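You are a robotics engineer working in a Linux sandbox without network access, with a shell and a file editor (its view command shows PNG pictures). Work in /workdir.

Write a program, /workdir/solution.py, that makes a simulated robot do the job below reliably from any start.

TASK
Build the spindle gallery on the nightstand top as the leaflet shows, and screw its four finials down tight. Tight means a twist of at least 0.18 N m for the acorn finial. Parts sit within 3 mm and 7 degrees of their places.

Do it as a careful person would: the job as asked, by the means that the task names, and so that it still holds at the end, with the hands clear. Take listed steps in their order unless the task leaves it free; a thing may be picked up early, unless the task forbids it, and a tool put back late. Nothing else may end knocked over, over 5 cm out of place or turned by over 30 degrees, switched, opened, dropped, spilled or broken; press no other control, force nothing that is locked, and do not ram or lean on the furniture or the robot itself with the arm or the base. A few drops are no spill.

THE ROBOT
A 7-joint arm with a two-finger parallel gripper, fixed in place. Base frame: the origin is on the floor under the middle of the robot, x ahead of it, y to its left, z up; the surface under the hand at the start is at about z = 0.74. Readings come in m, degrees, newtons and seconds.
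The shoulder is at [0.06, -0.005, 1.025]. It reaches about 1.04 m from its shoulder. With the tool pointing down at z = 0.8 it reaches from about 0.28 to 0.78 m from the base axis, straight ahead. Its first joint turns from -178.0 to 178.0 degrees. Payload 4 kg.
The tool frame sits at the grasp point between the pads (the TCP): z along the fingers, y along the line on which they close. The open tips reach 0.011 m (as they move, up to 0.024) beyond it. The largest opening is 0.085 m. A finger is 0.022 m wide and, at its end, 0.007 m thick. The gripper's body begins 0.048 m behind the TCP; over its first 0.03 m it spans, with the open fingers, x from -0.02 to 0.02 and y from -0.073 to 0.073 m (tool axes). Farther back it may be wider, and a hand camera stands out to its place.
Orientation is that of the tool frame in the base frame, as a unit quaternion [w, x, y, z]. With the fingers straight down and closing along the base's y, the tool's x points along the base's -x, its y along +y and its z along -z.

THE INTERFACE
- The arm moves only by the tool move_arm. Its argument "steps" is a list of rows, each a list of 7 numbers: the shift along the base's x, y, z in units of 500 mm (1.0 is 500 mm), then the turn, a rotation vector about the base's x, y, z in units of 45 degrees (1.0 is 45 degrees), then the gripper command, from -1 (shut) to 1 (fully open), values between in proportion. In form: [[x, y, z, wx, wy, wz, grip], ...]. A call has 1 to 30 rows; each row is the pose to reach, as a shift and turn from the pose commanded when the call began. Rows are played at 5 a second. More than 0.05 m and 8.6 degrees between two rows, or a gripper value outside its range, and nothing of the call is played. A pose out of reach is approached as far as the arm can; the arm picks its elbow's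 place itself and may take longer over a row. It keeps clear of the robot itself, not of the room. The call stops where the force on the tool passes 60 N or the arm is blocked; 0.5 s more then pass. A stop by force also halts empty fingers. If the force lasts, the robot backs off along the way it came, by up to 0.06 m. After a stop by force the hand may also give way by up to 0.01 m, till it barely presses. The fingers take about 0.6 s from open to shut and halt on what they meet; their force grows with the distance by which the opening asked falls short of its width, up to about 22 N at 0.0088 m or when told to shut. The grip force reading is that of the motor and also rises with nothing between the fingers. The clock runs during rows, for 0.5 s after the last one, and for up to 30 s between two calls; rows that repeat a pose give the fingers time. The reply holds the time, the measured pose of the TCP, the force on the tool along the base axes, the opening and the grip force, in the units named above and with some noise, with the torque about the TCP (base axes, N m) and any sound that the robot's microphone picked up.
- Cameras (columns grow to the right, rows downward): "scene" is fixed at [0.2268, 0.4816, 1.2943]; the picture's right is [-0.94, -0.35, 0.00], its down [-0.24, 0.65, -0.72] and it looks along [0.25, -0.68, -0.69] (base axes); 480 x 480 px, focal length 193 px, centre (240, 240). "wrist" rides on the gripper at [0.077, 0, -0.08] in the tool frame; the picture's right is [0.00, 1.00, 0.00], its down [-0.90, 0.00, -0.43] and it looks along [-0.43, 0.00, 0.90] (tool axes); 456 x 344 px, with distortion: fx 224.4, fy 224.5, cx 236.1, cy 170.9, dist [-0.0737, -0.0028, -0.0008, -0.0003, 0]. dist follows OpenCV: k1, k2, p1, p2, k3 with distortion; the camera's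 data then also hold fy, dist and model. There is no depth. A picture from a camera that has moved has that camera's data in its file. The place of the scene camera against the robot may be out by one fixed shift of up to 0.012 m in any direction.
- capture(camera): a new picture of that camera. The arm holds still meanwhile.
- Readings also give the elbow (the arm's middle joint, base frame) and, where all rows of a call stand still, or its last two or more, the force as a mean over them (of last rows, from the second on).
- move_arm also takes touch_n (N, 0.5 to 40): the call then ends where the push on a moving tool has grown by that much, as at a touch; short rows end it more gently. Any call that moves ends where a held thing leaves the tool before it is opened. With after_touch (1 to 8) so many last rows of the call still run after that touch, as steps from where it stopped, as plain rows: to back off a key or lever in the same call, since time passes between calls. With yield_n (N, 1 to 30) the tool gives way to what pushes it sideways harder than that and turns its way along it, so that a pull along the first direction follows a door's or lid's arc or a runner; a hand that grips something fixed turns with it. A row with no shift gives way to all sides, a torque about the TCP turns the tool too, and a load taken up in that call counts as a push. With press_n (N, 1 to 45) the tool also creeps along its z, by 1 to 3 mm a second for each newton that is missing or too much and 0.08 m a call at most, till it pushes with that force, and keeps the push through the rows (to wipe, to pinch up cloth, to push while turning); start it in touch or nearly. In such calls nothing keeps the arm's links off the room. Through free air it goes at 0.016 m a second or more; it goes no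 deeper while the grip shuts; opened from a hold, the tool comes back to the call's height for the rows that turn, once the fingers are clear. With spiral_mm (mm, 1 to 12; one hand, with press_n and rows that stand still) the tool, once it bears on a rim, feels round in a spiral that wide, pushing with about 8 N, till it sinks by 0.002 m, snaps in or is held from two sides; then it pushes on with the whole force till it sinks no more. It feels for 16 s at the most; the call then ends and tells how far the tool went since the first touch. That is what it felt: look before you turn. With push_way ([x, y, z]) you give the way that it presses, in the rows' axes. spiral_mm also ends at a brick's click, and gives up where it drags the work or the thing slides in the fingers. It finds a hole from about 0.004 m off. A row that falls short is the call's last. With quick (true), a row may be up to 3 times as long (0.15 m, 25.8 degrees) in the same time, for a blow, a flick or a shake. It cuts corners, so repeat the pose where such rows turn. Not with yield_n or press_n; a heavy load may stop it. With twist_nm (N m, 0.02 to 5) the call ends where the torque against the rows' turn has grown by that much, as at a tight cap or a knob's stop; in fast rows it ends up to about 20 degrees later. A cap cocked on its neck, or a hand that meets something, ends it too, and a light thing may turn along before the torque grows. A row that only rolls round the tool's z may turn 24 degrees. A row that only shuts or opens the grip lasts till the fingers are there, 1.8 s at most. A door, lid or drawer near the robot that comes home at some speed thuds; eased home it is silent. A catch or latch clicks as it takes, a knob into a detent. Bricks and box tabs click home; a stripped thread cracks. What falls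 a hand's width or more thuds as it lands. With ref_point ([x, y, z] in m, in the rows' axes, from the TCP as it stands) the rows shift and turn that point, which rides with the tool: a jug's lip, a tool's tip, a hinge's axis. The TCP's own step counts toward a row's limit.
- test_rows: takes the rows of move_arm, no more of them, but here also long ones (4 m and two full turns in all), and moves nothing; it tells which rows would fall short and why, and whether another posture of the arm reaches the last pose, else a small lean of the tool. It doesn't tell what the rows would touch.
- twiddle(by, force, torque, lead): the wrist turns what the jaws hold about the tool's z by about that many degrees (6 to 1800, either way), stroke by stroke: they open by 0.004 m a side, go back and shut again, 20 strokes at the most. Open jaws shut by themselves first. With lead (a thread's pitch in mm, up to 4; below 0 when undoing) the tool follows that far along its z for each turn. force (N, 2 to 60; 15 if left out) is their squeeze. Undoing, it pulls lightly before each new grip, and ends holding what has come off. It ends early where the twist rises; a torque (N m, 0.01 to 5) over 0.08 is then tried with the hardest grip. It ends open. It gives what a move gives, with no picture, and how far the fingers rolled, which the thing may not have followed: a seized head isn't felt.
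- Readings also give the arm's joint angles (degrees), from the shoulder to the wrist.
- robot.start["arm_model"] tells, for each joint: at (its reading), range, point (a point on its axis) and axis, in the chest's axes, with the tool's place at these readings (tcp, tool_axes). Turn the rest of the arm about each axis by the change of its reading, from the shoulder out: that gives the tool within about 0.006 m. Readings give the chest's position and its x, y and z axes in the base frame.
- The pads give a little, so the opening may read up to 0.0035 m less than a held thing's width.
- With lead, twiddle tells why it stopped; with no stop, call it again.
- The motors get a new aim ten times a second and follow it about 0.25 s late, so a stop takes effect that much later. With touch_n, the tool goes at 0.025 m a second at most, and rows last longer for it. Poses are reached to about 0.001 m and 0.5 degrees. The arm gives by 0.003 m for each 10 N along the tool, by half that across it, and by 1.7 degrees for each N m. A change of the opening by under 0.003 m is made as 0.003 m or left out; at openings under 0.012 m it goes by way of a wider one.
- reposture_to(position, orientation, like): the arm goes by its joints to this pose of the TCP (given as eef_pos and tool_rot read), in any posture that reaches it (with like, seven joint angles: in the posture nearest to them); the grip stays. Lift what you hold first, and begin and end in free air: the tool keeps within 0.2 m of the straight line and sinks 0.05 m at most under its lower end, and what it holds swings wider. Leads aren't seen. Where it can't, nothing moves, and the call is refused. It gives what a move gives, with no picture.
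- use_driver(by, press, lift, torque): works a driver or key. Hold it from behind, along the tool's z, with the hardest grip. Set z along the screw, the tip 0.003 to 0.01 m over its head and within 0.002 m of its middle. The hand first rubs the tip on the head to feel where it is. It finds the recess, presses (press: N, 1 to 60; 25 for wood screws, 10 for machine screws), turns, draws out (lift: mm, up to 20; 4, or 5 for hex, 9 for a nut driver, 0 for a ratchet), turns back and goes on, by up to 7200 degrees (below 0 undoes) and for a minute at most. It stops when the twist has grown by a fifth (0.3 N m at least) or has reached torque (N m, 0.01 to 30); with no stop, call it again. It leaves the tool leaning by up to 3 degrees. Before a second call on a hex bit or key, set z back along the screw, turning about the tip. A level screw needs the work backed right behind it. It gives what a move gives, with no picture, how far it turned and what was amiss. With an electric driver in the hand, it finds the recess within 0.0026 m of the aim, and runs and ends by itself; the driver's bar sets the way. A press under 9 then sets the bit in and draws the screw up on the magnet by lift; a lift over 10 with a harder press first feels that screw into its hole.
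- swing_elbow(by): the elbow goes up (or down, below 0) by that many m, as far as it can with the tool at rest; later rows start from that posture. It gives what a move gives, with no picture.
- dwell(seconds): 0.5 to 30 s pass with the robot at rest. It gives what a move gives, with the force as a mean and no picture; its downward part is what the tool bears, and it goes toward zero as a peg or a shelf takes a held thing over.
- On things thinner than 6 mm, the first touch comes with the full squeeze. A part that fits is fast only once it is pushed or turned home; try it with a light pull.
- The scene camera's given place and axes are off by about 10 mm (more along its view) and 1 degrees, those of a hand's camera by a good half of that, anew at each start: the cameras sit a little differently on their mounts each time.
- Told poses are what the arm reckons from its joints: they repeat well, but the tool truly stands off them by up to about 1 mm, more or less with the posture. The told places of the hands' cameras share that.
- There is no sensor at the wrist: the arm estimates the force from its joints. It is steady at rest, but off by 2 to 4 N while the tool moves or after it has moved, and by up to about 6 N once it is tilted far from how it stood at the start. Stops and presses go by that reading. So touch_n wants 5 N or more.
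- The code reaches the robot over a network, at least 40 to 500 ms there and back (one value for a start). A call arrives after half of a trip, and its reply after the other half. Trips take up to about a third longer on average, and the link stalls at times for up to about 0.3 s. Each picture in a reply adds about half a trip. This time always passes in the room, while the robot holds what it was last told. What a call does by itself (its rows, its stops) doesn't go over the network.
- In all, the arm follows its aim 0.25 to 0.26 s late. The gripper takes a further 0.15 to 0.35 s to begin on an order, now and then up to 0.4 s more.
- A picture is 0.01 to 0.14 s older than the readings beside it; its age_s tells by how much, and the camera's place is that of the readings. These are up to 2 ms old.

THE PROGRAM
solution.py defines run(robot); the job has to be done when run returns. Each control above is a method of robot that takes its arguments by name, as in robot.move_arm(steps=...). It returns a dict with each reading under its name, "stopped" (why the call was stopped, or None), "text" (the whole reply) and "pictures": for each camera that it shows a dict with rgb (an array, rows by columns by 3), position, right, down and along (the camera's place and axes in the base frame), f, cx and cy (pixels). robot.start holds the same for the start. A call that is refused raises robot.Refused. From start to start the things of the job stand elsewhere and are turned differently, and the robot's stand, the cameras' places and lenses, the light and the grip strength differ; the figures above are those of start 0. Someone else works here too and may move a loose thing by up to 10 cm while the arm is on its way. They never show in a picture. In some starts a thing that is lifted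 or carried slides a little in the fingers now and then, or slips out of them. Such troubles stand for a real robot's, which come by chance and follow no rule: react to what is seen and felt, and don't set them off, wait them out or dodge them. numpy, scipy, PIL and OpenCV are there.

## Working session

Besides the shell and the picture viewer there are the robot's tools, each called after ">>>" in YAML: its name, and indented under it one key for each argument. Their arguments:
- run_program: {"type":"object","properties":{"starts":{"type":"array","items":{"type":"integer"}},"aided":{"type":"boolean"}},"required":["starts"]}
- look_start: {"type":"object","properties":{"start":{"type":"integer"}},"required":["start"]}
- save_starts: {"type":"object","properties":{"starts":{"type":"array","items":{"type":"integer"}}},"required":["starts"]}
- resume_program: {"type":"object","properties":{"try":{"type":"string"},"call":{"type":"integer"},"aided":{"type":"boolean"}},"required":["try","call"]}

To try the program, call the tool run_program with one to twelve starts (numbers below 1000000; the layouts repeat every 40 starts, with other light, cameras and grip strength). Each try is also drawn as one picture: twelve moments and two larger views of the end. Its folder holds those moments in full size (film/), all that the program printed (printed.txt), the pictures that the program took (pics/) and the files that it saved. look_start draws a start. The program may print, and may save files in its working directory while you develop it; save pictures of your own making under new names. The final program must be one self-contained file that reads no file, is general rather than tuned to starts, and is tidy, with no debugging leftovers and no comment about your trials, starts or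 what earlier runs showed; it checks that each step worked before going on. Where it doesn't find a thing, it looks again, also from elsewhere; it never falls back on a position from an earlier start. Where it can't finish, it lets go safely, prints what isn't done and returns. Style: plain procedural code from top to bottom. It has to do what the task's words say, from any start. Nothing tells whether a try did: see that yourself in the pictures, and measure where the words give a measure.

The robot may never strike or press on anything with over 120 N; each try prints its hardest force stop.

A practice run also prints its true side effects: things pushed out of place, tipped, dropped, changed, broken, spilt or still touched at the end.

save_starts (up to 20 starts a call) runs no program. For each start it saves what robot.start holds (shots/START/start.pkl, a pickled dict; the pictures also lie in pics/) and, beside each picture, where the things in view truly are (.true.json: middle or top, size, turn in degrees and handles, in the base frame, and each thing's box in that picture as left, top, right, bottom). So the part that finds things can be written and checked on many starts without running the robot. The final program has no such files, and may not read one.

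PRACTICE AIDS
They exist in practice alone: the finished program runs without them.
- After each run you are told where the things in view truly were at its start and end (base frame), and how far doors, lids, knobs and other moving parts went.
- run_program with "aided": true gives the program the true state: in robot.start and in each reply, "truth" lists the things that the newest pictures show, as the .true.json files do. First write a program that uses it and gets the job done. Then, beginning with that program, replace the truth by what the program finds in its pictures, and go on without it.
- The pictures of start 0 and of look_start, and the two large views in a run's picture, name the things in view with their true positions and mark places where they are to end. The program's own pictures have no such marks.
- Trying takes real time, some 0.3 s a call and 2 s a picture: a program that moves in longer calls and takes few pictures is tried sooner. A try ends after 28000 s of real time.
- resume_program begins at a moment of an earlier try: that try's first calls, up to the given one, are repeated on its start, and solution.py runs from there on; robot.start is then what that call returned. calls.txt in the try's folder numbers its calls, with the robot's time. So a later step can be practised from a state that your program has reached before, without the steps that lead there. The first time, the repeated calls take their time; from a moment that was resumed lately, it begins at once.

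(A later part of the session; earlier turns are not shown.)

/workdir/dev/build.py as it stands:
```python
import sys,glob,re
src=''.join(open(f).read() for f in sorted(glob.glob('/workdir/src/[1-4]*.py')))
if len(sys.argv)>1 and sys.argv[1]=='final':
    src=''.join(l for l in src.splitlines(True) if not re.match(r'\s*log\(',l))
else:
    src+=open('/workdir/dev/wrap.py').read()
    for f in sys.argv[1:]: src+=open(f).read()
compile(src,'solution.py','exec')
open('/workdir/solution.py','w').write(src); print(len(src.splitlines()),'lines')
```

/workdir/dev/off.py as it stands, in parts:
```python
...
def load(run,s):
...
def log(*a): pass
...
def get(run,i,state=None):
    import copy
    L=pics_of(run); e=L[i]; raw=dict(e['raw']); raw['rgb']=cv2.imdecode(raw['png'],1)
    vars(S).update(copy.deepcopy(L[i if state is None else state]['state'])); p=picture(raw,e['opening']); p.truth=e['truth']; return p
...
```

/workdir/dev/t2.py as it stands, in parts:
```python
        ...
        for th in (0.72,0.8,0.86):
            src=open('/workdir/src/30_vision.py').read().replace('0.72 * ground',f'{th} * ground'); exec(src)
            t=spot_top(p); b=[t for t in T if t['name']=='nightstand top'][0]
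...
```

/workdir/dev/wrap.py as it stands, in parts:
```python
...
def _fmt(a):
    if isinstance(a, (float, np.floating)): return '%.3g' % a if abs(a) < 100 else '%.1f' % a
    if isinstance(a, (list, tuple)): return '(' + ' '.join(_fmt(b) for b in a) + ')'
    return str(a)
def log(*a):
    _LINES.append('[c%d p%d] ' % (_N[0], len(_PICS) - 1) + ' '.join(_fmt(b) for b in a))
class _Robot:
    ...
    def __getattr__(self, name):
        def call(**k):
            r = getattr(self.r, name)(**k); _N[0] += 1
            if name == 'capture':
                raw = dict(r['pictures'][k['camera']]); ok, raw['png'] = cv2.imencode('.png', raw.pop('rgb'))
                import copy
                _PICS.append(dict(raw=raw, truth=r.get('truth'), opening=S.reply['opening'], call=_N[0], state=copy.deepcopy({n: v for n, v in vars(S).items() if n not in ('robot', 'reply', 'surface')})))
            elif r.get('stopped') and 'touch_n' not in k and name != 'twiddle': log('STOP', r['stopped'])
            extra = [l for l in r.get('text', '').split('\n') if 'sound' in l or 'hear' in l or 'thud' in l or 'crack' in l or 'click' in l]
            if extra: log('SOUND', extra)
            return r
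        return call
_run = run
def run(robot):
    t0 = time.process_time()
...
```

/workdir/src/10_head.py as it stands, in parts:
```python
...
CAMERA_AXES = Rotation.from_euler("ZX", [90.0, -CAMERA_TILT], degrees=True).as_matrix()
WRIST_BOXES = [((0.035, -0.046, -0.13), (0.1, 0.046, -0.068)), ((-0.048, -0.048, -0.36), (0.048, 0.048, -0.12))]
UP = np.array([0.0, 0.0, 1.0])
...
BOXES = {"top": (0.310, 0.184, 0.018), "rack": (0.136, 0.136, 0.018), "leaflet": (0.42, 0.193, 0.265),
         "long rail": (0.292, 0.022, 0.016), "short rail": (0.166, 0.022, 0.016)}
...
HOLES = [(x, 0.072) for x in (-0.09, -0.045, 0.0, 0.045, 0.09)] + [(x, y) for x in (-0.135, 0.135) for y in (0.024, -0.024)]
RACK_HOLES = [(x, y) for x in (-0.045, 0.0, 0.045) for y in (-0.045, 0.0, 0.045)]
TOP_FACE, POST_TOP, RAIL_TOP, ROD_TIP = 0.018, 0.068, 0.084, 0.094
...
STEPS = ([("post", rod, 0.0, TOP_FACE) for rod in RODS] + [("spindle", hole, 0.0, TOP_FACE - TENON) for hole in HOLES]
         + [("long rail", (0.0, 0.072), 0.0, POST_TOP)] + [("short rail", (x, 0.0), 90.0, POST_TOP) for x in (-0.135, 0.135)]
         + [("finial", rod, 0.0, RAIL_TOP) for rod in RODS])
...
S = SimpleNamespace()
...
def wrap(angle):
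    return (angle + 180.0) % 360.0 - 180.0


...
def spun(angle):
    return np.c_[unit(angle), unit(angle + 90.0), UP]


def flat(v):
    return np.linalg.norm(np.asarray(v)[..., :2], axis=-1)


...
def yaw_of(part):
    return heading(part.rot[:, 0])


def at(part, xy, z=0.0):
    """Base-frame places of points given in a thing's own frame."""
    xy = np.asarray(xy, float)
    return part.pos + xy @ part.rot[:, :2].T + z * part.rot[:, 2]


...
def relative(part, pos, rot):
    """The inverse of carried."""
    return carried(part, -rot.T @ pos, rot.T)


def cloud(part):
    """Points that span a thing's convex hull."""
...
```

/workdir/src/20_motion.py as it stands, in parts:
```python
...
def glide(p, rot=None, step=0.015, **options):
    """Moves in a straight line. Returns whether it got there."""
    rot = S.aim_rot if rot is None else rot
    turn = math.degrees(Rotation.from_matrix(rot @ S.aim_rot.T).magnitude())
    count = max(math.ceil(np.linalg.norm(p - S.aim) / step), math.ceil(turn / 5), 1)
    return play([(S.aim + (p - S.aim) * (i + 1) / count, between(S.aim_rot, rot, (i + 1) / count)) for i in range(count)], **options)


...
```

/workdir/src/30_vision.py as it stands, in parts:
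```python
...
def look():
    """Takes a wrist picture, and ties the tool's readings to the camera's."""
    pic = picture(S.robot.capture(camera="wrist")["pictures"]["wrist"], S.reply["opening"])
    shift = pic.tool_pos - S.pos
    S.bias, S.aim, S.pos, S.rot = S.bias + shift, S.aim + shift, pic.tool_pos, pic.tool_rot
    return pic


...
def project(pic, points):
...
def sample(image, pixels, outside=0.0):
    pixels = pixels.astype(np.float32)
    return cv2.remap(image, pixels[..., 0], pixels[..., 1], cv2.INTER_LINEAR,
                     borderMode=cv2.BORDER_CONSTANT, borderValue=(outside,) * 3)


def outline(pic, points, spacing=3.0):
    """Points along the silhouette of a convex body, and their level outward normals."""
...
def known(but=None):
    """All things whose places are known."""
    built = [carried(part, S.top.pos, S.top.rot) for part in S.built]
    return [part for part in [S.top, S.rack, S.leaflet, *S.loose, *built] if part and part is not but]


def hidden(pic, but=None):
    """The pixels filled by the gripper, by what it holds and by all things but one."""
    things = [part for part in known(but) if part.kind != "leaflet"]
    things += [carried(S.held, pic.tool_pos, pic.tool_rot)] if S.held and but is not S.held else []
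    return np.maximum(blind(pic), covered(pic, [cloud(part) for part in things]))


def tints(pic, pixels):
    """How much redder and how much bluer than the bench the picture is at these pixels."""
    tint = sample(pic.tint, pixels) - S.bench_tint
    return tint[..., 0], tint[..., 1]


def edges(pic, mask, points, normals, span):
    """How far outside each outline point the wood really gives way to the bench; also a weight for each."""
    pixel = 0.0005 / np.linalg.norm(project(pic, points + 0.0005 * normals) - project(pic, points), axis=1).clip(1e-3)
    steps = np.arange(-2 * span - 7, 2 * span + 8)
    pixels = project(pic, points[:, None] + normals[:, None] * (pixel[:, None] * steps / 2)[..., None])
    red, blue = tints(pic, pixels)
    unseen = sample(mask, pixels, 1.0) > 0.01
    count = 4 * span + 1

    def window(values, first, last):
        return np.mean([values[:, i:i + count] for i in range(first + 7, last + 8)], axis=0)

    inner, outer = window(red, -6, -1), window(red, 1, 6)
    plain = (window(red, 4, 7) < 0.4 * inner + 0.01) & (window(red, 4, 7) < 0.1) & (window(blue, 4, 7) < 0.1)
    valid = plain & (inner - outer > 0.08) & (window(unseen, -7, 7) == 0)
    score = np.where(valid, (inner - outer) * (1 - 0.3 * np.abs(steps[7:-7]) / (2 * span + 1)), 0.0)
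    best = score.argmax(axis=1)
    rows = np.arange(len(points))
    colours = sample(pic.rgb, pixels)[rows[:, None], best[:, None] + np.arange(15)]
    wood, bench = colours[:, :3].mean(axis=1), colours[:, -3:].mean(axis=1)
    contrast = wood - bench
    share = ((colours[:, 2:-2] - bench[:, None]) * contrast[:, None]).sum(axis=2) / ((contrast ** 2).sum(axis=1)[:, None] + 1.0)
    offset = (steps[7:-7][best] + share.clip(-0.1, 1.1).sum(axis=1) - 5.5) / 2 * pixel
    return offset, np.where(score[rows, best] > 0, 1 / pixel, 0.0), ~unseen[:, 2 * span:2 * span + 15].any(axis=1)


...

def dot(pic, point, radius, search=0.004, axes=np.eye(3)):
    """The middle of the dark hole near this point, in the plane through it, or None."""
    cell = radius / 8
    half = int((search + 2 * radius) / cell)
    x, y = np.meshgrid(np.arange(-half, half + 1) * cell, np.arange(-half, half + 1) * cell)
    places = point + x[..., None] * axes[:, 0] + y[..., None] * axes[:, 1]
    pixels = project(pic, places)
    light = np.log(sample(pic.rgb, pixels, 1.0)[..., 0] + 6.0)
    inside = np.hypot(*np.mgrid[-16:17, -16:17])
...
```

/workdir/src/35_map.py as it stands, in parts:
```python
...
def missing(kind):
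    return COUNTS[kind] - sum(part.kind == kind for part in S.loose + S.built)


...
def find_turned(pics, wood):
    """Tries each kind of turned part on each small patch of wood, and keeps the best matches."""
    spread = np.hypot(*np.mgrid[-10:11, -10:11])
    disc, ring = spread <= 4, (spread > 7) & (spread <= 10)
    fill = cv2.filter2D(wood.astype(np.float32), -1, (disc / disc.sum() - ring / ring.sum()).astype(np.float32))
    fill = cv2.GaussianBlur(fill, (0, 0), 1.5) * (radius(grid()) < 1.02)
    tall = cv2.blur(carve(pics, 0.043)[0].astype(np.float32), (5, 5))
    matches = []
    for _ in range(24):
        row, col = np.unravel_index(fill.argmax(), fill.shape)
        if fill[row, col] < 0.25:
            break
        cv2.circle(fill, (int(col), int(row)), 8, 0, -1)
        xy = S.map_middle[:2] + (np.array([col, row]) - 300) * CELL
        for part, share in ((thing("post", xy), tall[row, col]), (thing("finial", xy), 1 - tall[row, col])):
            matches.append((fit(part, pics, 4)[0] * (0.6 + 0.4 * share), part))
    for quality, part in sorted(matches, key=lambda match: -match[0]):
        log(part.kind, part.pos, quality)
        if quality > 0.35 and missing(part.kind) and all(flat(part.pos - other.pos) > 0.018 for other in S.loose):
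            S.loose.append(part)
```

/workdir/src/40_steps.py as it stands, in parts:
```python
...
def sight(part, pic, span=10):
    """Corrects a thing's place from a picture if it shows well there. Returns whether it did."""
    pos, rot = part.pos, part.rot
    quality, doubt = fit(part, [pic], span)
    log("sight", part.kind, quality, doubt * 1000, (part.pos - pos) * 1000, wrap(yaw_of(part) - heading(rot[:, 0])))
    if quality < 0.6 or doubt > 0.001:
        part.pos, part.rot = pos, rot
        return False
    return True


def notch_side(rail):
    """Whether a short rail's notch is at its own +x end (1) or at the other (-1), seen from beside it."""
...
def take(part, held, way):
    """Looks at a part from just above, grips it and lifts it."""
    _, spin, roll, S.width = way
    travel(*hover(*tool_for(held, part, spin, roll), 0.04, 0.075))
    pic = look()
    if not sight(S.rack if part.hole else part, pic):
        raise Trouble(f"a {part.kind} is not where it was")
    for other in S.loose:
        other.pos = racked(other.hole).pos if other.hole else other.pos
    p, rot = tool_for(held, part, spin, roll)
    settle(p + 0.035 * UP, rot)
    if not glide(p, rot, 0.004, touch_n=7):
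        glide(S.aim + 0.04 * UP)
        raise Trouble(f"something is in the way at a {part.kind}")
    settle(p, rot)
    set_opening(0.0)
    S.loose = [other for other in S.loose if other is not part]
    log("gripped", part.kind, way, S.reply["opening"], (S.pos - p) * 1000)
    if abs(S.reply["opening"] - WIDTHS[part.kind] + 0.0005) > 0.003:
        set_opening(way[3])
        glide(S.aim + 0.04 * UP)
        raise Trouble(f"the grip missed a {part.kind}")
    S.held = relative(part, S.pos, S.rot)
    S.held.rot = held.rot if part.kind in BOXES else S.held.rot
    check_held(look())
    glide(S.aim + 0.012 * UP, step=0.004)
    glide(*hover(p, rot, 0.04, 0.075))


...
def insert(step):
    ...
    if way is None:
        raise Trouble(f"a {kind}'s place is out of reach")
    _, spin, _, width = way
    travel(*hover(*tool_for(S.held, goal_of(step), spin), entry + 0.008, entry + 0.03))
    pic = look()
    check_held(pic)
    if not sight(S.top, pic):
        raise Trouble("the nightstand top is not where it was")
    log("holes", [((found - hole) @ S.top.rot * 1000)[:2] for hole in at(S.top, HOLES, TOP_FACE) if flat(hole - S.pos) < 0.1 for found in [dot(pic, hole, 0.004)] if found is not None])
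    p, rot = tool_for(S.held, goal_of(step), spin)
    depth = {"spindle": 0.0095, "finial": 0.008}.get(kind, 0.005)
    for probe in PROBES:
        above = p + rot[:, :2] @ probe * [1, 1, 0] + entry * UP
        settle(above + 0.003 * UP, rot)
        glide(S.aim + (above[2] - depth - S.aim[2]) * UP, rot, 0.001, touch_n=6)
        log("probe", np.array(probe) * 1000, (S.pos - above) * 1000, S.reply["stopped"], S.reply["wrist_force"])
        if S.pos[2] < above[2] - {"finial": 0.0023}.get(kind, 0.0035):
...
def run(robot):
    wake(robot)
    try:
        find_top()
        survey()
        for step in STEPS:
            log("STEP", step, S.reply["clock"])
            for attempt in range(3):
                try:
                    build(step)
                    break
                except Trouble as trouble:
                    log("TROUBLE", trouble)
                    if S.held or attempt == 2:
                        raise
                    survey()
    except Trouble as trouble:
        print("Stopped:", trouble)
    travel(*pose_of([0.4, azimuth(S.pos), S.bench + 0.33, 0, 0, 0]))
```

View /workdir/dev/o.png

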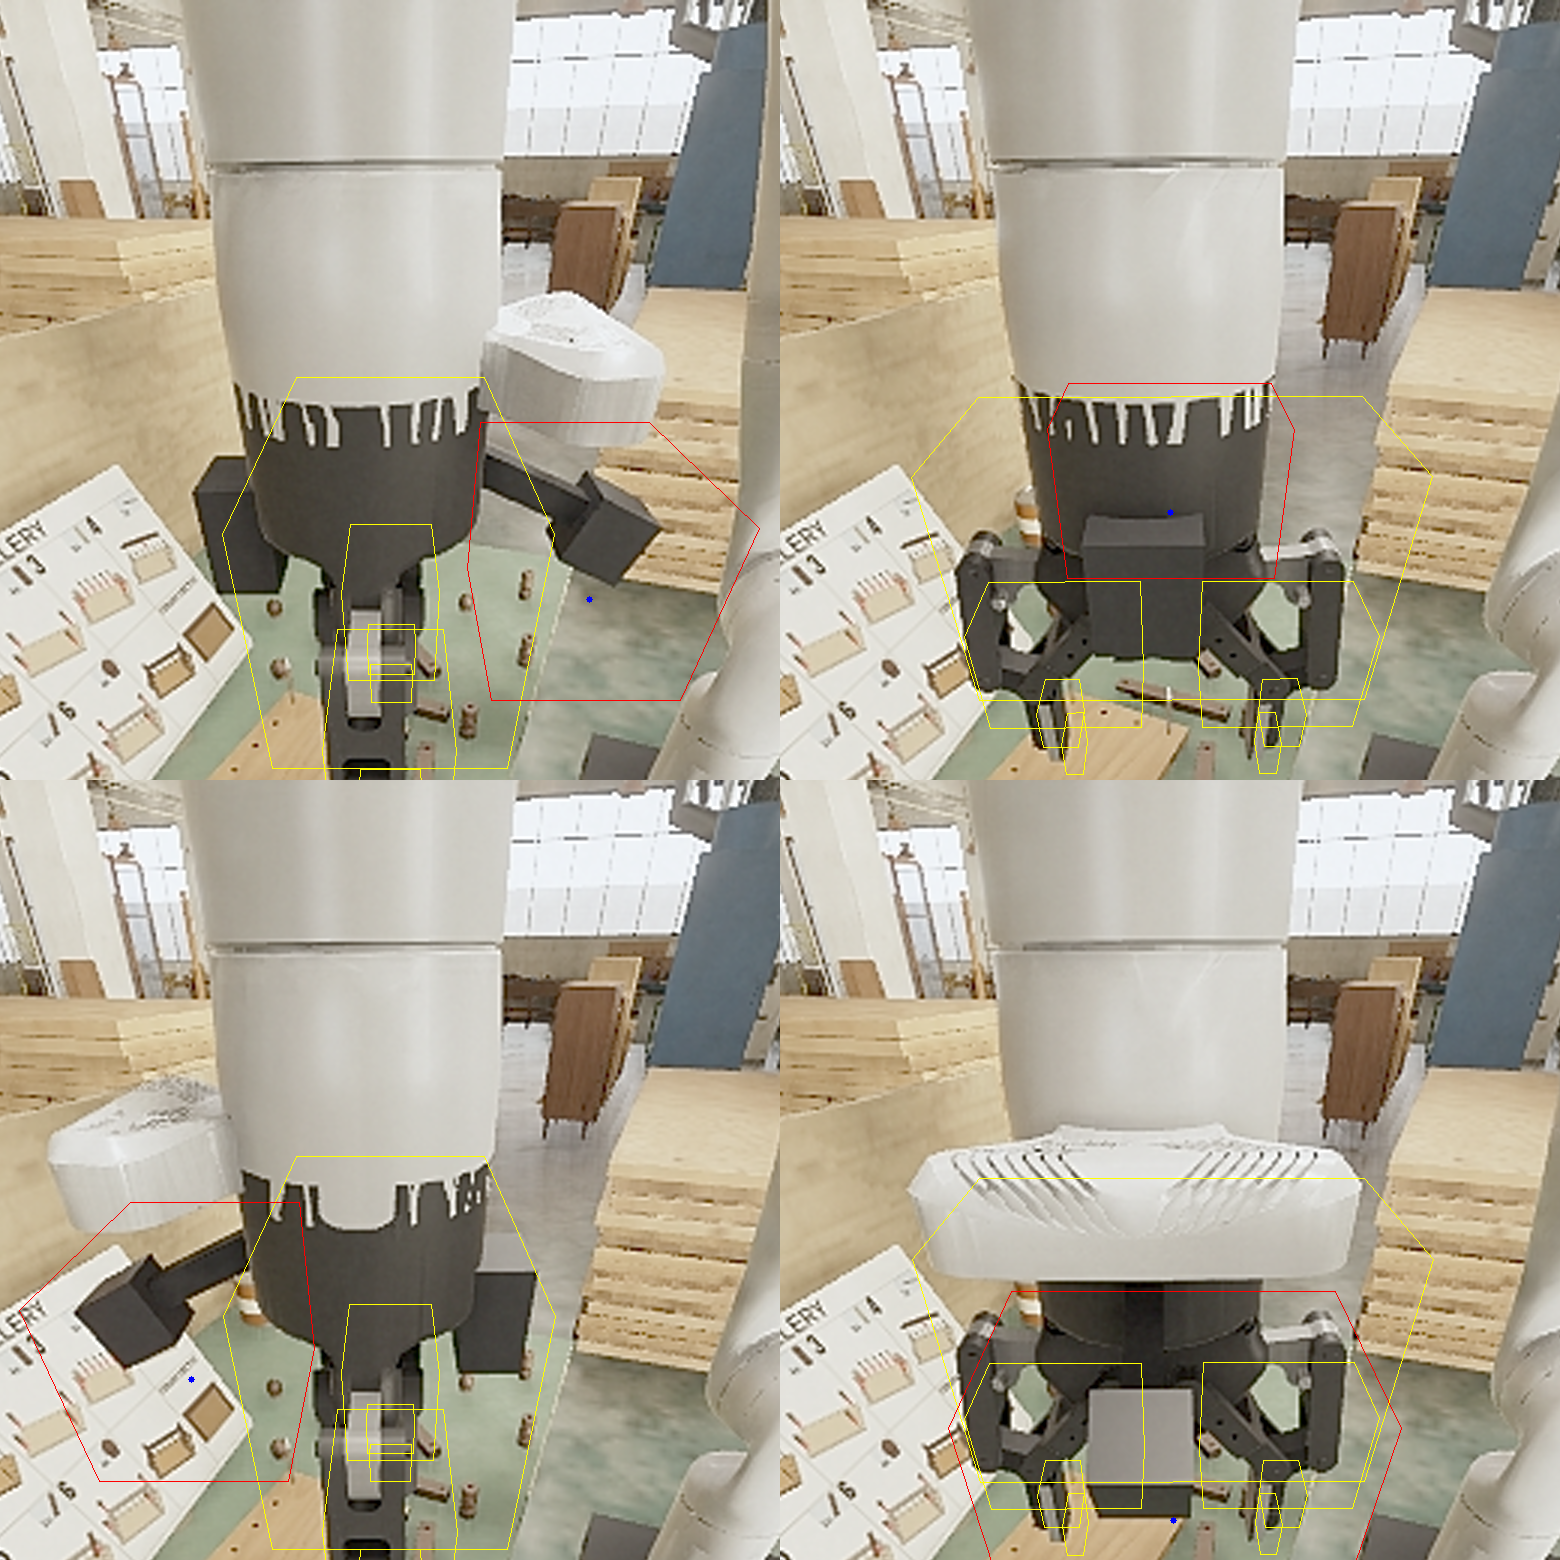

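```bash
cd /workdir && python3 - <<'E'
h=open('src/10_head.py').read()
a=h.index('WRIST_BOXES ='); b=h.index('UP = np')
h=h[:a]+'''WRIST_BOXES = [((0.035, -0.018, -0.125), (0.1, 0.018, -0.072)), ((0.035, -0.05, -0.18), (0.088, 0.05, -0.13)),
               ((-0.06, -0.02, -0.125), (-0.035, 0.02, -0.07)), ((-0.048, -0.048, -0.36), (0.048, 0.048, -0.12))]
'''+h[b:]
open('src/10_head.py','w').write(h)

v=open('src/30_vision.py').read()
a=v.index('def edges('); b=v.index('def dot(')
v=v[:a]+'''def crossings(pic, points, normals, span):
    """Pixels across an outline at each of its points, half a pixel apart; and a pixel's size there."""
    pixel = 0.0005 / np.linalg.norm(project(pic, points + 0.0005 * normals) - project(pic, points), axis=1).clip(1e-3)
    steps = np.arange(-2 * span - 7, 2 * span + 8)
    return project(pic, points[:, None] + normals[:, None] * (pixel[:, None] * steps / 2)[..., None]), pixel


def window(values, first, last):
    """For each place along the crossings, the mean of the samples from first to last beside it."""
    return np.mean([values[:, 7 + i:values.shape[1] - 7 + i] for i in range(first, last + 1)], axis=0)


def wood_edges(pic, pixels, clear):
    """The sample at which wood gives way to the bench on each crossing, and whether it does."""
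    red, blue = tints(pic, pixels)
    inner, outer = window(red, -6, -1), window(red, 1, 6)
    plain = (window(red, 4, 7) < 0.4 * inner + 0.01) & (window(red, 4, 7) < 0.1) & (window(blue, 4, 7) < 0.1)
    score = np.where(plain & clear & (inner - outer > 0.08), inner - outer, 0.0) * (1 - 0.3 * np.abs(np.linspace(-1, 1, inner.shape[1])))
    best = score.argmax(axis=1)
    colours = sample(pic.rgb, pixels)[np.arange(len(best))[:, None], best[:, None] + np.arange(15)]
    wood, bench = colours[:, :3].mean(axis=1), colours[:, -3:].mean(axis=1)
    contrast = wood - bench
    share = ((colours[:, 2:-2] - bench[:, None]) * contrast[:, None]).sum(axis=2) / ((contrast ** 2).sum(axis=1)[:, None] + 1.0)
    return best + share.clip(-0.1, 1.1).sum(axis=1) - 5.5, score.max(axis=1) > 0


def face_edges(pic, pixels, clear):
    """The sample at which a bright wooden face first falls off on each crossing, and whether it does."""
    light = sample(pic.rgb, pixels)[..., 0]
    inner = window(light, -7, -4)
    fall = (window(light, -3, -1) - window(light, 1, 3)) / (inner + 6.0)
    peak = (fall >= np.roll(fall, 1, axis=1)) & (fall >= np.roll(fall, -1, axis=1)) & (fall > 0.09)
    valid = peak & clear & (window(tints(pic, pixels)[0], -7, -4) > 0.12) & (inner > 0.75 * np.median(inner[:, 0]))
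    valid[:, [0, -1]] = False
    best = valid.argmax(axis=1).clip(1, None)
    before, middle, after = fall[np.arange(len(best))[:, None], best[:, None] + np.arange(-1, 2)].T
    return best + ((after - before) / (2 * (2 * middle - before - after) + 1e-6)).clip(-1, 1), valid.any(axis=1)


def fit(part, pics, span=8):
    """Shifts and turns a thing until its outline lies on the edges in the pictures: for a board, that of its face.

    Returns the share of the visible outline that matches, and how uncertain the place is.
    """
    board = part.kind in ("top", "rack")
    masks = [hidden(pic, part) for pic in pics]
    for reach in (span, max(span // 2, 2), 2, 2):
        rows, values, weights, visible = [], [], [], 0
        for pic, mask in zip(pics, masks):
            points, normals = outline(pic, cloud(part)[1::2] if board else cloud(part))
            pixels, pixel = crossings(pic, points, normals, reach)
            clear = window(sample(mask, pixels, 1.0), -7, 7) == 0
            place, found = (face_edges if board else wood_edges)(pic, pixels, clear)
            arm = np.cross(points - part.pos, normals)[:, 2] * (part.kind in BOXES or part.rot[2, 2] < 0.9)
            rows.append(np.c_[normals[:, :2], arm])
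            values.append((place / 2 - reach) * pixel)
            weights.append(found / pixel)
            visible += clear[:, 2 * reach].sum()
        rows, values, weights = np.vstack(rows), np.concatenate(values), np.concatenate(weights)
        if np.count_nonzero(weights) < 8:
            return 0.0, 1.0
        move = np.zeros(3)
        for slack in np.geomspace(reach, max(reach / 4, 0.5), 6):
            miss = (values - rows @ move) * weights
            trust = weights ** 2 / (1 + (miss / slack) ** 2) ** 2
            normal = rows.T @ (rows * trust[:, None]) + np.diag([1e4, 1e4, 1e2])
            move = np.linalg.solve(normal, rows.T @ (values * trust))
        part.pos = part.pos + [move[0], move[1], 0.0]
        part.rot = spun(math.degrees(move[2])) @ part.rot
    quality = np.count_nonzero((weights > 0) & (np.abs(miss) < 1.2)) / max(visible, 1)
    return min(quality, 1.0), math.sqrt(np.trace(np.linalg.inv(normal)[:2, :2]))


'''+v[b:]
open('src/30_vision.py','w').write(v)
s=open('src/40_steps.py').read()
s=s.replace('''touch_n=7):
        glide(S.aim + 0.04 * UP)''','''touch_n=7):
        log("blocked", (S.pos - p) * 1000, S.reply["stopped"], S.reply["wrist_force"])
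        glide(S.aim + 0.04 * UP)''')
open('src/40_steps.py','w').write(s)
w=open('dev/wrap.py').read()
w=w.replace("    return str(a)\n","    return str(a).split('; the commanded')[0].replace('the force on the tool changed by as much as was asked','TOUCH')\n")
open('dev/wrap.py','w').write(w)
E
cat > dev/t5.py <<'E'
exec(open('/workdir/dev/off.py').read())
import re
for run in sys.argv[1:]:
  for l in open(f'runs/{run}/log.txt'):
    m=re.match(r'\[c\d+ p(\d+)\] sight (top|rack)',l)
    if not m: continue
    i=int(m.group(1)); p=get(run,i); t=S.top if m.group(2)=='top' else S.rack; q=fit(t,[p],10)
    H=HOLES if m.group(2)=='top' else RACK_HOLES
    occ=[b.pos for b in known() if b.kind=='spindle']
    res=[((f-h)@t.rot*1000)[:2] for h in at(t,H,TOP_FACE) if flat(h-p.tool_pos)<0.16 and all(flat(h-o)>0.015 for o in occ) and not sample(hidden(p,t),project(p,h[None,None]),1.0).any() for f in [dot(p,h,0.004)] if f is not None]
    print(run,i,m.group(2),'%.2f %.2f'%(q[0],q[1]*1000),t.pos[:2]*1000,'%.2f'%yaw_of(t),len(res),np.median(res,0) if res else '')
E
python3 dev/t5.py 017_start10 017_start25 017_start12 017_start5
```

```text
017_start10 20 top 0.98 0.21 [484.2  147.69] -91.48 4 [-0.02 -0.45]
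017_start10 24 top 0.94 0.24 [485.   147.39] -91.29 4 [ 0.04 -0.39]
017_start10 28 top 0.85 0.24 [482.87 147.03] -91.21 3 [0.14 0.15]
017_start10 32 top 0.98 0.20 [484.32 146.3 ] -91.30 2 [-0.36  0.31]
017_start10 34 rack 0.92 0.19 [440.86 425.85] -0.30 0 
017_start10 36 top 0.87 0.17 [483.63 147.73] -91.36 4 [ 0.05 -0.3 ]
017_start10 38 rack 0.80 0.20 [440.81 425.99] -0.37 1 [-0.17  0.08]
017_start10 40 top 0.95 0.14 [483.45 147.68] -91.14 6 [ 0.05 -0.25]
017_start10 42 rack 0.71 0.22 [440.06 425.53] -0.34 2 [0.21 0.15]
017_start10 44 top 0.94 0.14 [483.48 147.28] -91.15 4 [-0.2  -0.24]
017_start10 46 rack 0.85 0.22 [440.84 426.07] -0.32 1 [-0.15  0.17]
017_start10 48 top 0.96 0.57 [484.04 148.19] -91.14 2 [ 0.4  -0.26]
017_start10 50 rack 0.80 0.22 [440.4  426.16] -0.34 4 [0.04 0.08]
017_start10 52 top 0.90 10.00 [484.33 147.98] -91.16 1 [ 0.38 -0.23]
017_start10 54 rack 0.76 0.23 [440.41 425.5 ] -0.29 5 [-0.16  0.22]
017_start10 56 top 0.94 0.18 [482.86 147.57] -91.18 1 [ 0.05 -0.31]
017_start10 58 rack 0.86 0.22 [440.85 426.25] -0.27 4 [-0.36  0.07]
017_start10 60 top 0.88 0.23 [482.73 147.5 ] -91.13 1 [0.1  0.05]
017_start10 62 rack 0.85 0.22 [439.96 426.05] -0.41 6 [-0.19  0.04]
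017_start10 64 top 1.00 0.21 [484.5  146.32] -90.87 1 [-0.36 -0.82]
017_start10 66 rack 0.90 0.22 [440.65 426.69] -0.28 6 [-0.36 -0.1 ]
017_start10 68 top 0.95 0.16 [484.05 146.46] -91.14 1 [-0.26 -0.02]
017_start25 20 top 0.99 0.20 [556.62 217.82] 94.53 5 [ 0.41 -0.15]
017_start25 24 top 0.83 0.23 [556.81 218.6 ] 94.76 5 [-0.27  0.08]
017_start25 28 top 0.95 0.28 [557.55 218.33] 94.51 0 
017_start12 20 top 0.98 0.17 [335.97 510.67] 149.43 5 [ 0.18 -0.18]
017_start12 24 top 0.99 0.18 [335.12 510.54] 149.41 5 [0.04 0.  ]
017_start12 28 top 0.98 0.21 [335.35 511.28] 149.44 1 [0.03 0.38]
017_start12 32 top 1.00 0.24 [335.82 511.44] 149.72 0 
017_start5 20 top 0.99 0.35 [430.53 507.69] -40.15 3 [-0.18 -0.59]
017_start5 24 top 0.95 0.32 [430.16 507.33] -40.07 3 [-0.26 -0.41]
```

```bash
cd /workdir && python3 - <<'E'
s=open('src/40_steps.py').read()
s=s.replace('''    quality, doubt = fit(part, [pic], span)
    log("sight"''','''    quality, doubt = fit(part, [pic], span)
    if part.kind in ("top", "rack") and quality > 0.6:
        holes = at(part, HOLES if part is S.top else RACK_HOLES, TOP_FACE)
        holes = holes[(sample(hidden(pic, part), project(pic, holes[None]), 1.0)[0] == 0) & (flat(holes - pic.tool_pos) < 0.11)]
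        shifts = [found - hole for hole in holes for found in [dot(pic, hole, 0.004)] if found is not None]
        log("holes", np.array(shifts)[:, :2].ravel() * 1000 if shifts else None)
        if shifts:
            part.pos, doubt = part.pos + np.median(shifts, axis=0), 0.0
    log("sight"''')
s=''.join(l for l in s.splitlines(True) if not l.startswith('    log("holes", [(('))
s=s.replace('''    S.held = relative(part, S.pos, S.rot)
    S.held.rot = held.rot if part.kind in BOXES else S.held.rot
''','''    S.held = held
    held.pos = held.pos + (p - S.pos) @ S.rot * [1, 0, 1]
''')
s=s.replace("        for step in STEPS:\n","        for step in STEPS[len(S.built):]:\n")
open('src/40_steps.py','w').write(s)
w=open('dev/wrap.py').read()
w=w.replace("if n not in ('robot', 'reply', 'surface')})))","if n not in ('robot', 'reply', 'surface')}), surface=getattr(S, 'surface', None)))")
w=w.replace("_run = run\n",'''def resume_state(run, index):
    global find_top, survey
    first = survey
    def find_top():
        global survey
        e = pickle.load(open('/workdir/runs/%s/pics.pkl' % run, 'rb'))[index]
        keep = {n: getattr(S, n) for n in ('pos', 'rot', 'aim', 'aim_rot')}
        vars(S).update(e['state']); vars(S).update(keep); S.surface = e['surface']; S.bias = np.zeros(3)
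        if 'after_resume' in globals(): after_resume()
        look()
        def survey():
            global survey
            survey = first
_run = run
''')
open('dev/wrap.py','w').write(w)
m=open('src/35_map.py').read()
m=m.replace("        log(part.kind, part.pos, quality)\n        if quality > 0.35 and missing(part.kind) and all(flat(part.pos - other.pos) > 0.018 for other in S.loose):\n","        if quality > 0.35 and missing(part.kind) and all(flat(part.pos - other.pos) > 0.018 for other in S.loose):\n            log(\"found\", part.kind, part.pos[:2] * 1000, quality)\n")
open('src/35_map.py','w').write(m)
E
python3 dev/build.py
```

```text
1146 lines
```

>>> run_program:
  starts: [10,25,5,12]
  aided: true

```text
start 10: the program ran to its end; ended at 470 s after 288 calls; force stops 0; side effects: none; picture: runs/019_start10/film.png
truly, at the start (base frame, m): nightstand top middle [0.484, 0.146, 0.787], turned -91.0 degrees; corner post middle [0.449, -0.039, 0.765], turned 164.0 degrees; corner post middle [0.321, 0.099, 0.765], turned -43.0 degrees; corner post middle [0.603, -0.165, 0.765], turned 18.0 degrees; corner post middle [0.389, -0.046, 0.765], turned -141.0 degrees; turned spindle middle [0.395, 0.47, 0.783], turned -90.0 degrees; turned spindle middle [0.395, 0.425, 0.783], turned -90.0 degrees; turned spindle middle [0.395, 0.38, 0.783], turned -90.0 degrees; turned spindle middle [0.44, 0.47, 0.783], turned -90.0 degrees; turned spindle middle [0.44, 0.425, 0.783], turned -90.0 degrees; turned spindle middle [0.44, 0.38, 0.783], turned -90.0 degrees; turned spindle middle [0.485, 0.47, 0.783], turned -90.0 degrees; turned spindle middle [0.485, 0.425, 0.783], turned -90.0 degrees; turned spindle middle [0.485, 0.38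, 0.783], turned -90.0 degrees; long rail middle [0.362, 0.15, 0.748], turned -90.0 degrees; short rail middle [0.511, -0.089, 0.748], turned -180.0 degrees
truly, at the end (base frame, m): nightstand top middle [0.484, 0.146, 0.787], turned -91.0 degrees; corner post middle [0.415, 0.282, 0.783], turned -116.0 degrees; corner post middle [0.558, 0.28, 0.783], turned -34.0 degrees; corner post middle [0.41, 0.012, 0.783], turned 37.0 degrees; corner post middle [0.554, 0.009, 0.783], turned -159.0 degrees; turned spindle middle [0.511, 0.28, 0.783], turned -111.0 degrees; turned spindle middle [0.556, 0.144, 0.783], turned -90.0 degrees; turned spindle middle [0.558, 0.234, 0.783], turned -90.0 degrees; turned spindle middle [0.505, 0.01, 0.783], turned -140.0 degrees; turned spindle middle [0.555, 0.054, 0.783], turned -90.0 degrees; turned spindle middle [0.557, 0.189, 0.783], turned -99.0 degrees; turned spindle middle [0.432, 0.57, 0.747], turned -57.0 degrees; turned spindle middle [0.463, 0.281, 0.783], turned -101.0 degrees; turned spindle middle [0.555, 0.099, 0.783], turned -93.0 degrees; long rail middle [0.362, 0.15, 0.748], turned -90.0 degrees; short rail middle [0.511, -0.089, 0.748], turned -180.0 degrees
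Stopped: the arm was stopped on its way
12 built; 1 troubles; [c288 p67] END 469.6 cpu 15.7

start 25: the program ran to its end; ended at 686 s after 433 calls; force stops 0; side effects: gal finial3 is still touched; picture: runs/019_start25/film.png
truly, at the start (base frame, m): nightstand top middle [0.556, 0.216, 0.787], turned 95.0 degrees; corner post middle [0.6, -0.318, 0.765], turned -10.0 degrees; corner post middle [0.532, -0.044, 0.765], turned 75.0 degrees; corner post middle [0.57, -0.102, 0.765], turned -85.0 degrees; corner post middle [0.387, -0.049, 0.765], turned 170.0 degrees; turned spindle middle [0.395, 0.52, 0.783], turned -90.0 degrees; turned spindle middle [0.395, 0.475, 0.783], turned -90.0 degrees; turned spindle middle [0.395, 0.43, 0.783], turned -90.0 degrees; turned spindle middle [0.44, 0.52, 0.783], turned -90.0 degrees; turned spindle middle [0.44, 0.475, 0.783], turned -90.0 degrees; turned spindle middle [0.44, 0.43, 0.783], turned -90.0 degrees; turned spindle middle [0.485, 0.52, 0.783], turned -90.0 degrees; turned spindle middle [0.485, 0.475, 0.783], turned -90.0 degrees; turned spindle middle [0.485, 0.43, 0.783], turned -90.0 degrees; long rail middle [0.355, 0.235, 0.748], turned -90.0 degrees; short rail middle [0.481, 0.007, 0.748], turned 8.0 degrees
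truly, at the end (base frame, m): nightstand top middle [0.557, 0.219, 0.787], turned 94.0 degrees; corner post middle [0.619, 0.36, 0.783], turned 54.0 degrees; corner post middle [0.476, 0.349, 0.783], turned 129.0 degrees; corner post middle [0.639, 0.09, 0.783], turned -70.0 degrees; corner post middle [0.496, 0.079, 0.783], turned -166.0 degrees; turned spindle middle [0.523, 0.352, 0.783], turned -105.0 degrees; turned spindle middle [0.571, 0.356, 0.783], turned -105.0 degrees; long rail middle [0.485, 0.214, 0.816], turned -86.0 degrees; short rail middle [0.547, 0.354, 0.816], turned -176.0 degrees; short rail middle [0.567, 0.085, 0.816], turned -176.0 degrees; acorn finial middle [0.684, -0.039, 0.755], turned 80.0 degrees; acorn finial middle [0.613, -0.193, 0.755], turned 165.0 degrees; acorn finial middle [0.548, -0.218, 0.755], turned 78.0 degrees; acorn finial middle [0.453, 0.073, 1.06], turned 0.0 degrees; leaflet middle [0.803, 0.209, 0.873], turned -88.0 degrees
Stopped: the nightstand top is not where it was
16 built; 3 troubles; [c433 p111] END 686.0 cpu 25.1

start 5: the program ran to its end; ended at 1215 s after 513 calls; force stops 0; side effects: gal finial0 is still touched; picture: runs/019_start5/film.png
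truly, at the start (base frame, m): nightstand top middle [0.429, 0.506, 0.787], turned -40.0 degrees; corner post middle [0.467, 0.244, 0.765], turned 173.0 degrees; corner post middle [0.873, 0.336, 0.765], turned 161.0 degrees; corner post middle [0.674, 0.421, 0.765], turned 134.0 degrees; corner post middle [0.616, 0.177, 0.765], turned 109.0 degrees; turned spindle middle [0.123, 0.647, 0.783], turned -45.0 degrees; turned spindle middle [0.155, 0.615, 0.783], turned -45.0 degrees; turned spindle middle [0.187, 0.583, 0.783], turned -45.0 degrees; turned spindle middle [0.155, 0.679, 0.783], turned -45.0 degrees; turned spindle middle [0.187, 0.647, 0.783], turned -45.0 degrees; turned spindle middle [0.219, 0.615, 0.783], turned -45.0 degrees; turned spindle middle [0.187, 0.711, 0.783], turned -45.0 degrees; turned spindle middle [0.219, 0.679, 0.783], turned -45.0 degrees; turned spindle middle [0.251, 0.647, 0.783], turned -45.0 degrees; long rail middle [0.32, 0.403, 0.748], turned 132.0 degrees; short rail middle [0.58, 0.355, 0.748], turned 41.0 degrees
truly, at the end (base frame, m): nightstand top middle [0.436, 0.481, 0.787], turned -40.0 degrees; corner post middle [0.38, 0.624, 0.783], turned -157.0 degrees; corner post middle [0.493, 0.339, 0.783], turned -128.0 degrees; corner post middle [0.286, 0.514, 0.783], turned 164.0 degrees; corner post middle [0.586, 0.449, 0.783], turned 128.0 degrees; turned spindle middle [0.517, 0.507, 0.783], turned -115.0 degrees; turned spindle middle [0.448, 0.565, 0.783], turned -45.0 degrees; turned spindle middle [0.414, 0.594, 0.783], turned -35.0 degrees; turned spindle middle [0.551, 0.478, 0.783], turned -135.0 degrees; turned spindle middle [0.483, 0.536, 0.783], turned -45.0 degrees; turned spindle middle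 [0.523, 0.376, 0.783], turned -86.0 degrees; turned spindle middle [0.554, 0.412, 0.783], turned -95.0 degrees; long rail middle [0.483, 0.536, 0.816], turned 140.0 degrees; short rail middle [0.539, 0.394, 0.816], turned 50.0 degrees; short rail middle [0.333, 0.569, 0.816], turned 50.0 degrees; acorn finial middle [0.221, 0.365, 1.058], turned 157.0 degrees
Stopped: the nightstand top is not where it was
18 built; 2 troubles; [c513 p119] END 1215.2 cpu 28.4

start 12: the program ran to its end; ended at 602 s after 353 calls; force stops 0; side effects: none; picture: runs/019_start12/film.png
truly, at the start (base frame, m): nightstand top middle [0.336, 0.509, 0.787], turned 150.0 degrees; corner post middle [0.346, 0.227, 0.765], turned -132.0 degrees; corner post middle [0.682, 0.339, 0.765], turned -106.0 degrees; corner post middle [0.733, 0.273, 0.765], turned -42.0 degrees; corner post middle [0.422, 0.245, 0.765], turned 111.0 degrees; turned spindle middle [0.017, 0.612, 0.783], turned -45.0 degrees; turned spindle middle [0.049, 0.58, 0.783], turned -45.0 degrees; turned spindle middle [0.081, 0.548, 0.783], turned -45.0 degrees; turned spindle middle [0.049, 0.643, 0.783], turned -45.0 degrees; turned spindle middle [0.081, 0.612, 0.783], turned -45.0 degrees; turned spindle middle [0.113, 0.58, 0.783], turned -45.0 degrees; turned spindle middle [0.081, 0.675, 0.783], turned -45.0 degrees; turned spindle middle [0.113, 0.644, 0.783], turned -45.0 degrees; turned spindle middle [0.145, 0.612, 0.783], turned -45.0 degrees; long rail middle [0.222, 0.379, 0.748], turned -44.0 degrees; short rail middle [0.526, 0.377, 0.748], turned 28.0 degrees
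truly, at the end (base frame, m): nightstand top middle [0.336, 0.51, 0.787], turned 149.0 degrees; corner post middle [0.489, 0.504, 0.783], turned -88.0 degrees; corner post middle [0.257, 0.641, 0.783], turned 2.0 degrees; corner post middle [0.183, 0.517, 0.783], turned 155.0 degrees; turned spindle middle [0.232, 0.6, 0.783], turned -66.0 degrees; turned spindle middle [0.207, 0.558, 0.783], turned -55.0 degrees; long rail middle [0.299, 0.449, 0.816], turned -31.0 degrees; short rail middle [0.526, 0.377, 0.748], turned 28.0 degrees; short rail middle [0.452, 0.441, 0.82], turned -121.0 degrees; acorn finial middle [0.621, 0.041, 0.755], turned -156.0 degrees; acorn finial middle [0.608, 0.13, 0.755], turned 138.0 degrees; acorn finial middle [0.462, 0.123, 0.755], turned 104.0 degrees; acorn finial middle [0.664, 0.226, 0.755], turned -57.0 degrees
Stopped: the arm was stopped on its way
15 built; 1 troubles; [c353 p78] END 602.1 cpu 15.7
```

```bash
cd /workdir; for s in 10 25 5 12; do echo == $s; grep -e probe -e TROUBLE -e blocked -e STEP -e seated runs/019_start$s/log.txt | cut -c1-130 | awk '/STEP/{printf "\n%s %s:", $4,$5; next} /probe/{n=split($0,a,"] "); printf " p[%s]", substr(a[3],2); next} {printf " %s",$0}'; echo; done
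```

```text
== 10

(post (-0.135: p[ 0.31  0.17 -5.01] [c53 p20] seated [-0.29 -0.23  0.29] stopped in row 12: TOUCH (2.8 -0.9 0.7)
(post (0.135: p[-0.66 -0.19 -4.82] [c74 p24] seated [-0.46 -0.39 -0.82] None (0.7 1.4 7.2)
(post (-0.135: p[-0.5  -0.67 -4.5 ] [c95 p28] seated [ 0.2  -0.57 -0.2 ] stopped in row 12: TOUCH (1.7 -0.2 2.6)
(post (0.135: p[-0.55 -0.44 -1.3 ] p[0.25 0.08 0.2 ] p[-0.83  0.01 -4.6 ] [c127 p32] seated [-0.05 -1.14 -0.1 ] stopped in row 12: TOUCH (2.3 -0.9 1.1)
(spindle (-0.09: p[-0.18 -0.18 -6.55]
(spindle (-0.045: p[-0.32 -0.24 -6.9 ]
(spindle (0: p[ 0.06  0.2  -6.72]
(spindle (0.045: p[ 0.18  0.13 -5.42]
(spindle (0.09: p[ 0.18 -0.12 -6.17]
(spindle (-0.135: p[ 0.6   0.29 -6.02]
(spindle (-0.135: p[ 0.5   0.05 -6.26]
(spindle (0.135: p[ 0.56 -0.37 -6.77]
(spindle (0.135: [c287 p67] TROUBLE the arm was stopped on its way
== 25

(post (-0.135: p[ 0.05 -0.43 -4.75] [c53 p20] seated [ 0.25 -0.23  0.05] stopped in row 13: TOUCH (-0.2 -0.6 0.6)
(post (0.135: p[ 0.21 -0.16 -4.57] [c76 p24] seated [ 0.21 -0.16 -0.37] stopped in row 13: TOUCH (-0.2 0 1.3)
(post (-0.135: p[-0.2  -0.19 -4.91] [c100 p28] seated [-0.1  -0.39  0.39] stopped in row 12: TOUCH (0 -1.8 1.5)
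(post (0.135: p[-0.14 -0.19 -4.91] [c120 p32] seated [ 0.26  0.01 -0.41] None (-0.8 -2.4 5)
(spindle (-0.09: p[-0.56 -0.29 -7.58]
(spindle (-0.045: p[-0.37  0.11 -6.9 ]
(spindle (0: p[ 0.58 -0.12 -6.39]
(spindle (0.045: p[-0.27 -0.04 -6.23]
(spindle (0.09: p[-0.09  0.   -6.76]
(spindle (-0.135: p[ 0.15  0.08 -6.5 ]
(spindle (-0.135: p[ 0.    0.1  -7.27]
(spindle (0.135: p[-0.14  0.32 -6.42]
(spindle (0.135: p[-0.22 -0.02 -7.29]
(long rail: p[ 0.58 -1.24 -1.34] p[-0.12  0.56 -4.34] [c302 p72] seated [-0.22  1.86  0.06] stopped in row 12: TOUCH (1.2 -0.7 1.5)
(short rail: p[-0.05 -0.66 -4.81] [c327 p77] seated [ 0.45 -0.06 -0.41] stopped in row 12: TOUCH (0.2 -2.7 1.4)
(short rail: [c339 p81] blocked [-0.19  0.07  1.47] stopped in row 9: TOUCH (1.3 -0.3 2.2) [c340 p81] TROUBLE something is in the way at a short rail p[-0.27 -0.09 -4.81] [c382 p96] seated [ 0.23 -0.49 -1.11] None (-1.9 -1.9 4.8)
(finial (-0.135: [c397 p98] TROUBLE the grip missed a finial [c432 p111] TROUBLE the nightstand top is not where it was
== 5

(post (-0.135: p[ 0.23  0.06 -4.55] [c55 p20] seated [ 0.23  0.26 -0.25] None (0.3 -3.6 6)
(post (0.135: p[-0.31 -0.72 -5.84] [c73 p24] seated [-0.31 -0.22 -3.64] None (0.1 0.9 2)
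(post (-0.135: p[ 0.45  0.13 -5.1 ] [c94 p28] seated [ 0.15  0.33 -0.6 ] None (0.1 -1.6 6.2)
(post (0.135: p[ 0.5   0.03 -4.75] [c115 p32] seated [ 0.5   0.03 -0.05] stopped in row 12: TOUCH (2.9 -0.3 0.7)
(spindle (-0.09: p[-0.91  0.45 -6.59]
(spindle (-0.045: p[-0.16 -0.06 -9.43]
(spindle (0: p[-0.12 -0.1  -6.74]
(spindle (0.045: p[-0.2   0.34 -1.55] p[ 0.52 -0.26 -0.15] p[-0.96  0.66 -6.45]
(spindle (0.09: p[-0.01 -0.36 -6.96]
(spindle (-0.135: p[-0.14  0.05 -6.88]
(spindle (-0.135: p[-0.25 -0.15 -6.69]
(spindle (0.135: p[ 0.43  0.31 -6.48]
(spindle (0.135: p[-0.01  0.12 -6.88]
(long rail: p[ 0.51 -0.25 -4.47] [c318 p72] seated [ 0.51 -0.85 -1.67] None (0.3 -4.2 4)
(short rail: p[-0.09 -0.23 -5.32] [c342 p77] seated [ 0.01 -0.53 -2.32] None (-0.5 -0.1 4.6)
(short rail: [c359 p80] TROUBLE the grip missed a short rail p[ 0.4  -0.41 -4.97] [c400 p94] seated [ 0.5  -0.01 -0.57] None (-0.2 -0.9 5.7)
(finial (-0.135: p[-0.22 -0.73 -5.5 ]
(finial (0.135: p[-0.06  0.07 -4.31]
(finial (-0.135: [c512 p119] TROUBLE the nightstand top is not where it was
== 12

(post (-0.135: p[ 0.13 -0.89 -4.85] [c57 p20] seated [ 0.43 -0.89 -0.65] stopped in row 12: TOUCH (1.4 -0.7 2.2)
(post (0.135: p[ 0.51 -0.09 -4.85] [c78 p24] seated [ 0.61  1.01 -0.55] None (-1.2 -3.8 6.5)
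(post (-0.135: p[-0.72 -0.34 -5.15] [c96 p28] seated [-0.12 -0.04 -0.35] None (-3.2 -0.7 4.3)
(post (0.135: p[-0.08 -0.06 -5.76] [c114 p32] seated [ 0.32  0.64 -0.36] None (-0.5 -1.1 5.7)
(spindle (-0.09: p[-0.28  0.07 -7.19]
(spindle (-0.045: p[ 0.02  0.15 -6.08]
(spindle (0: p[-0.12 -0.01 -7.48]
(spindle (0.045: p[ 0.16  0.28 -6.71]
(spindle (0.09: p[-0.38  0.16 -7.38]
(spindle (-0.135: p[-0.2  -0.04 -7.03]
(spindle (-0.135: p[ 0.3  -0.11 -6.5 ]
(spindle (0.135: p[ 0.02 -0.34 -6.43]
(spindle (0.135: p[-0.05  0.17 -6.72]
(long rail: p[ 0.32 -0.42 -5.45] [c308 p72] seated [ 0.12 -0.22 -1.15] stopped in row 13: TOUCH (-1.3 -1.2 0.8)
(short rail: p[-0.04  0.27 -2.54] p[-0.13  0.3  -5.54] [c344 p77] seated [-0.24 -0.33  2.66] stopped in row 13: TOUCH (1.3 -2.6 1)
(short rail: [c350 p78] TROUBLE the arm was stopped on its way
```

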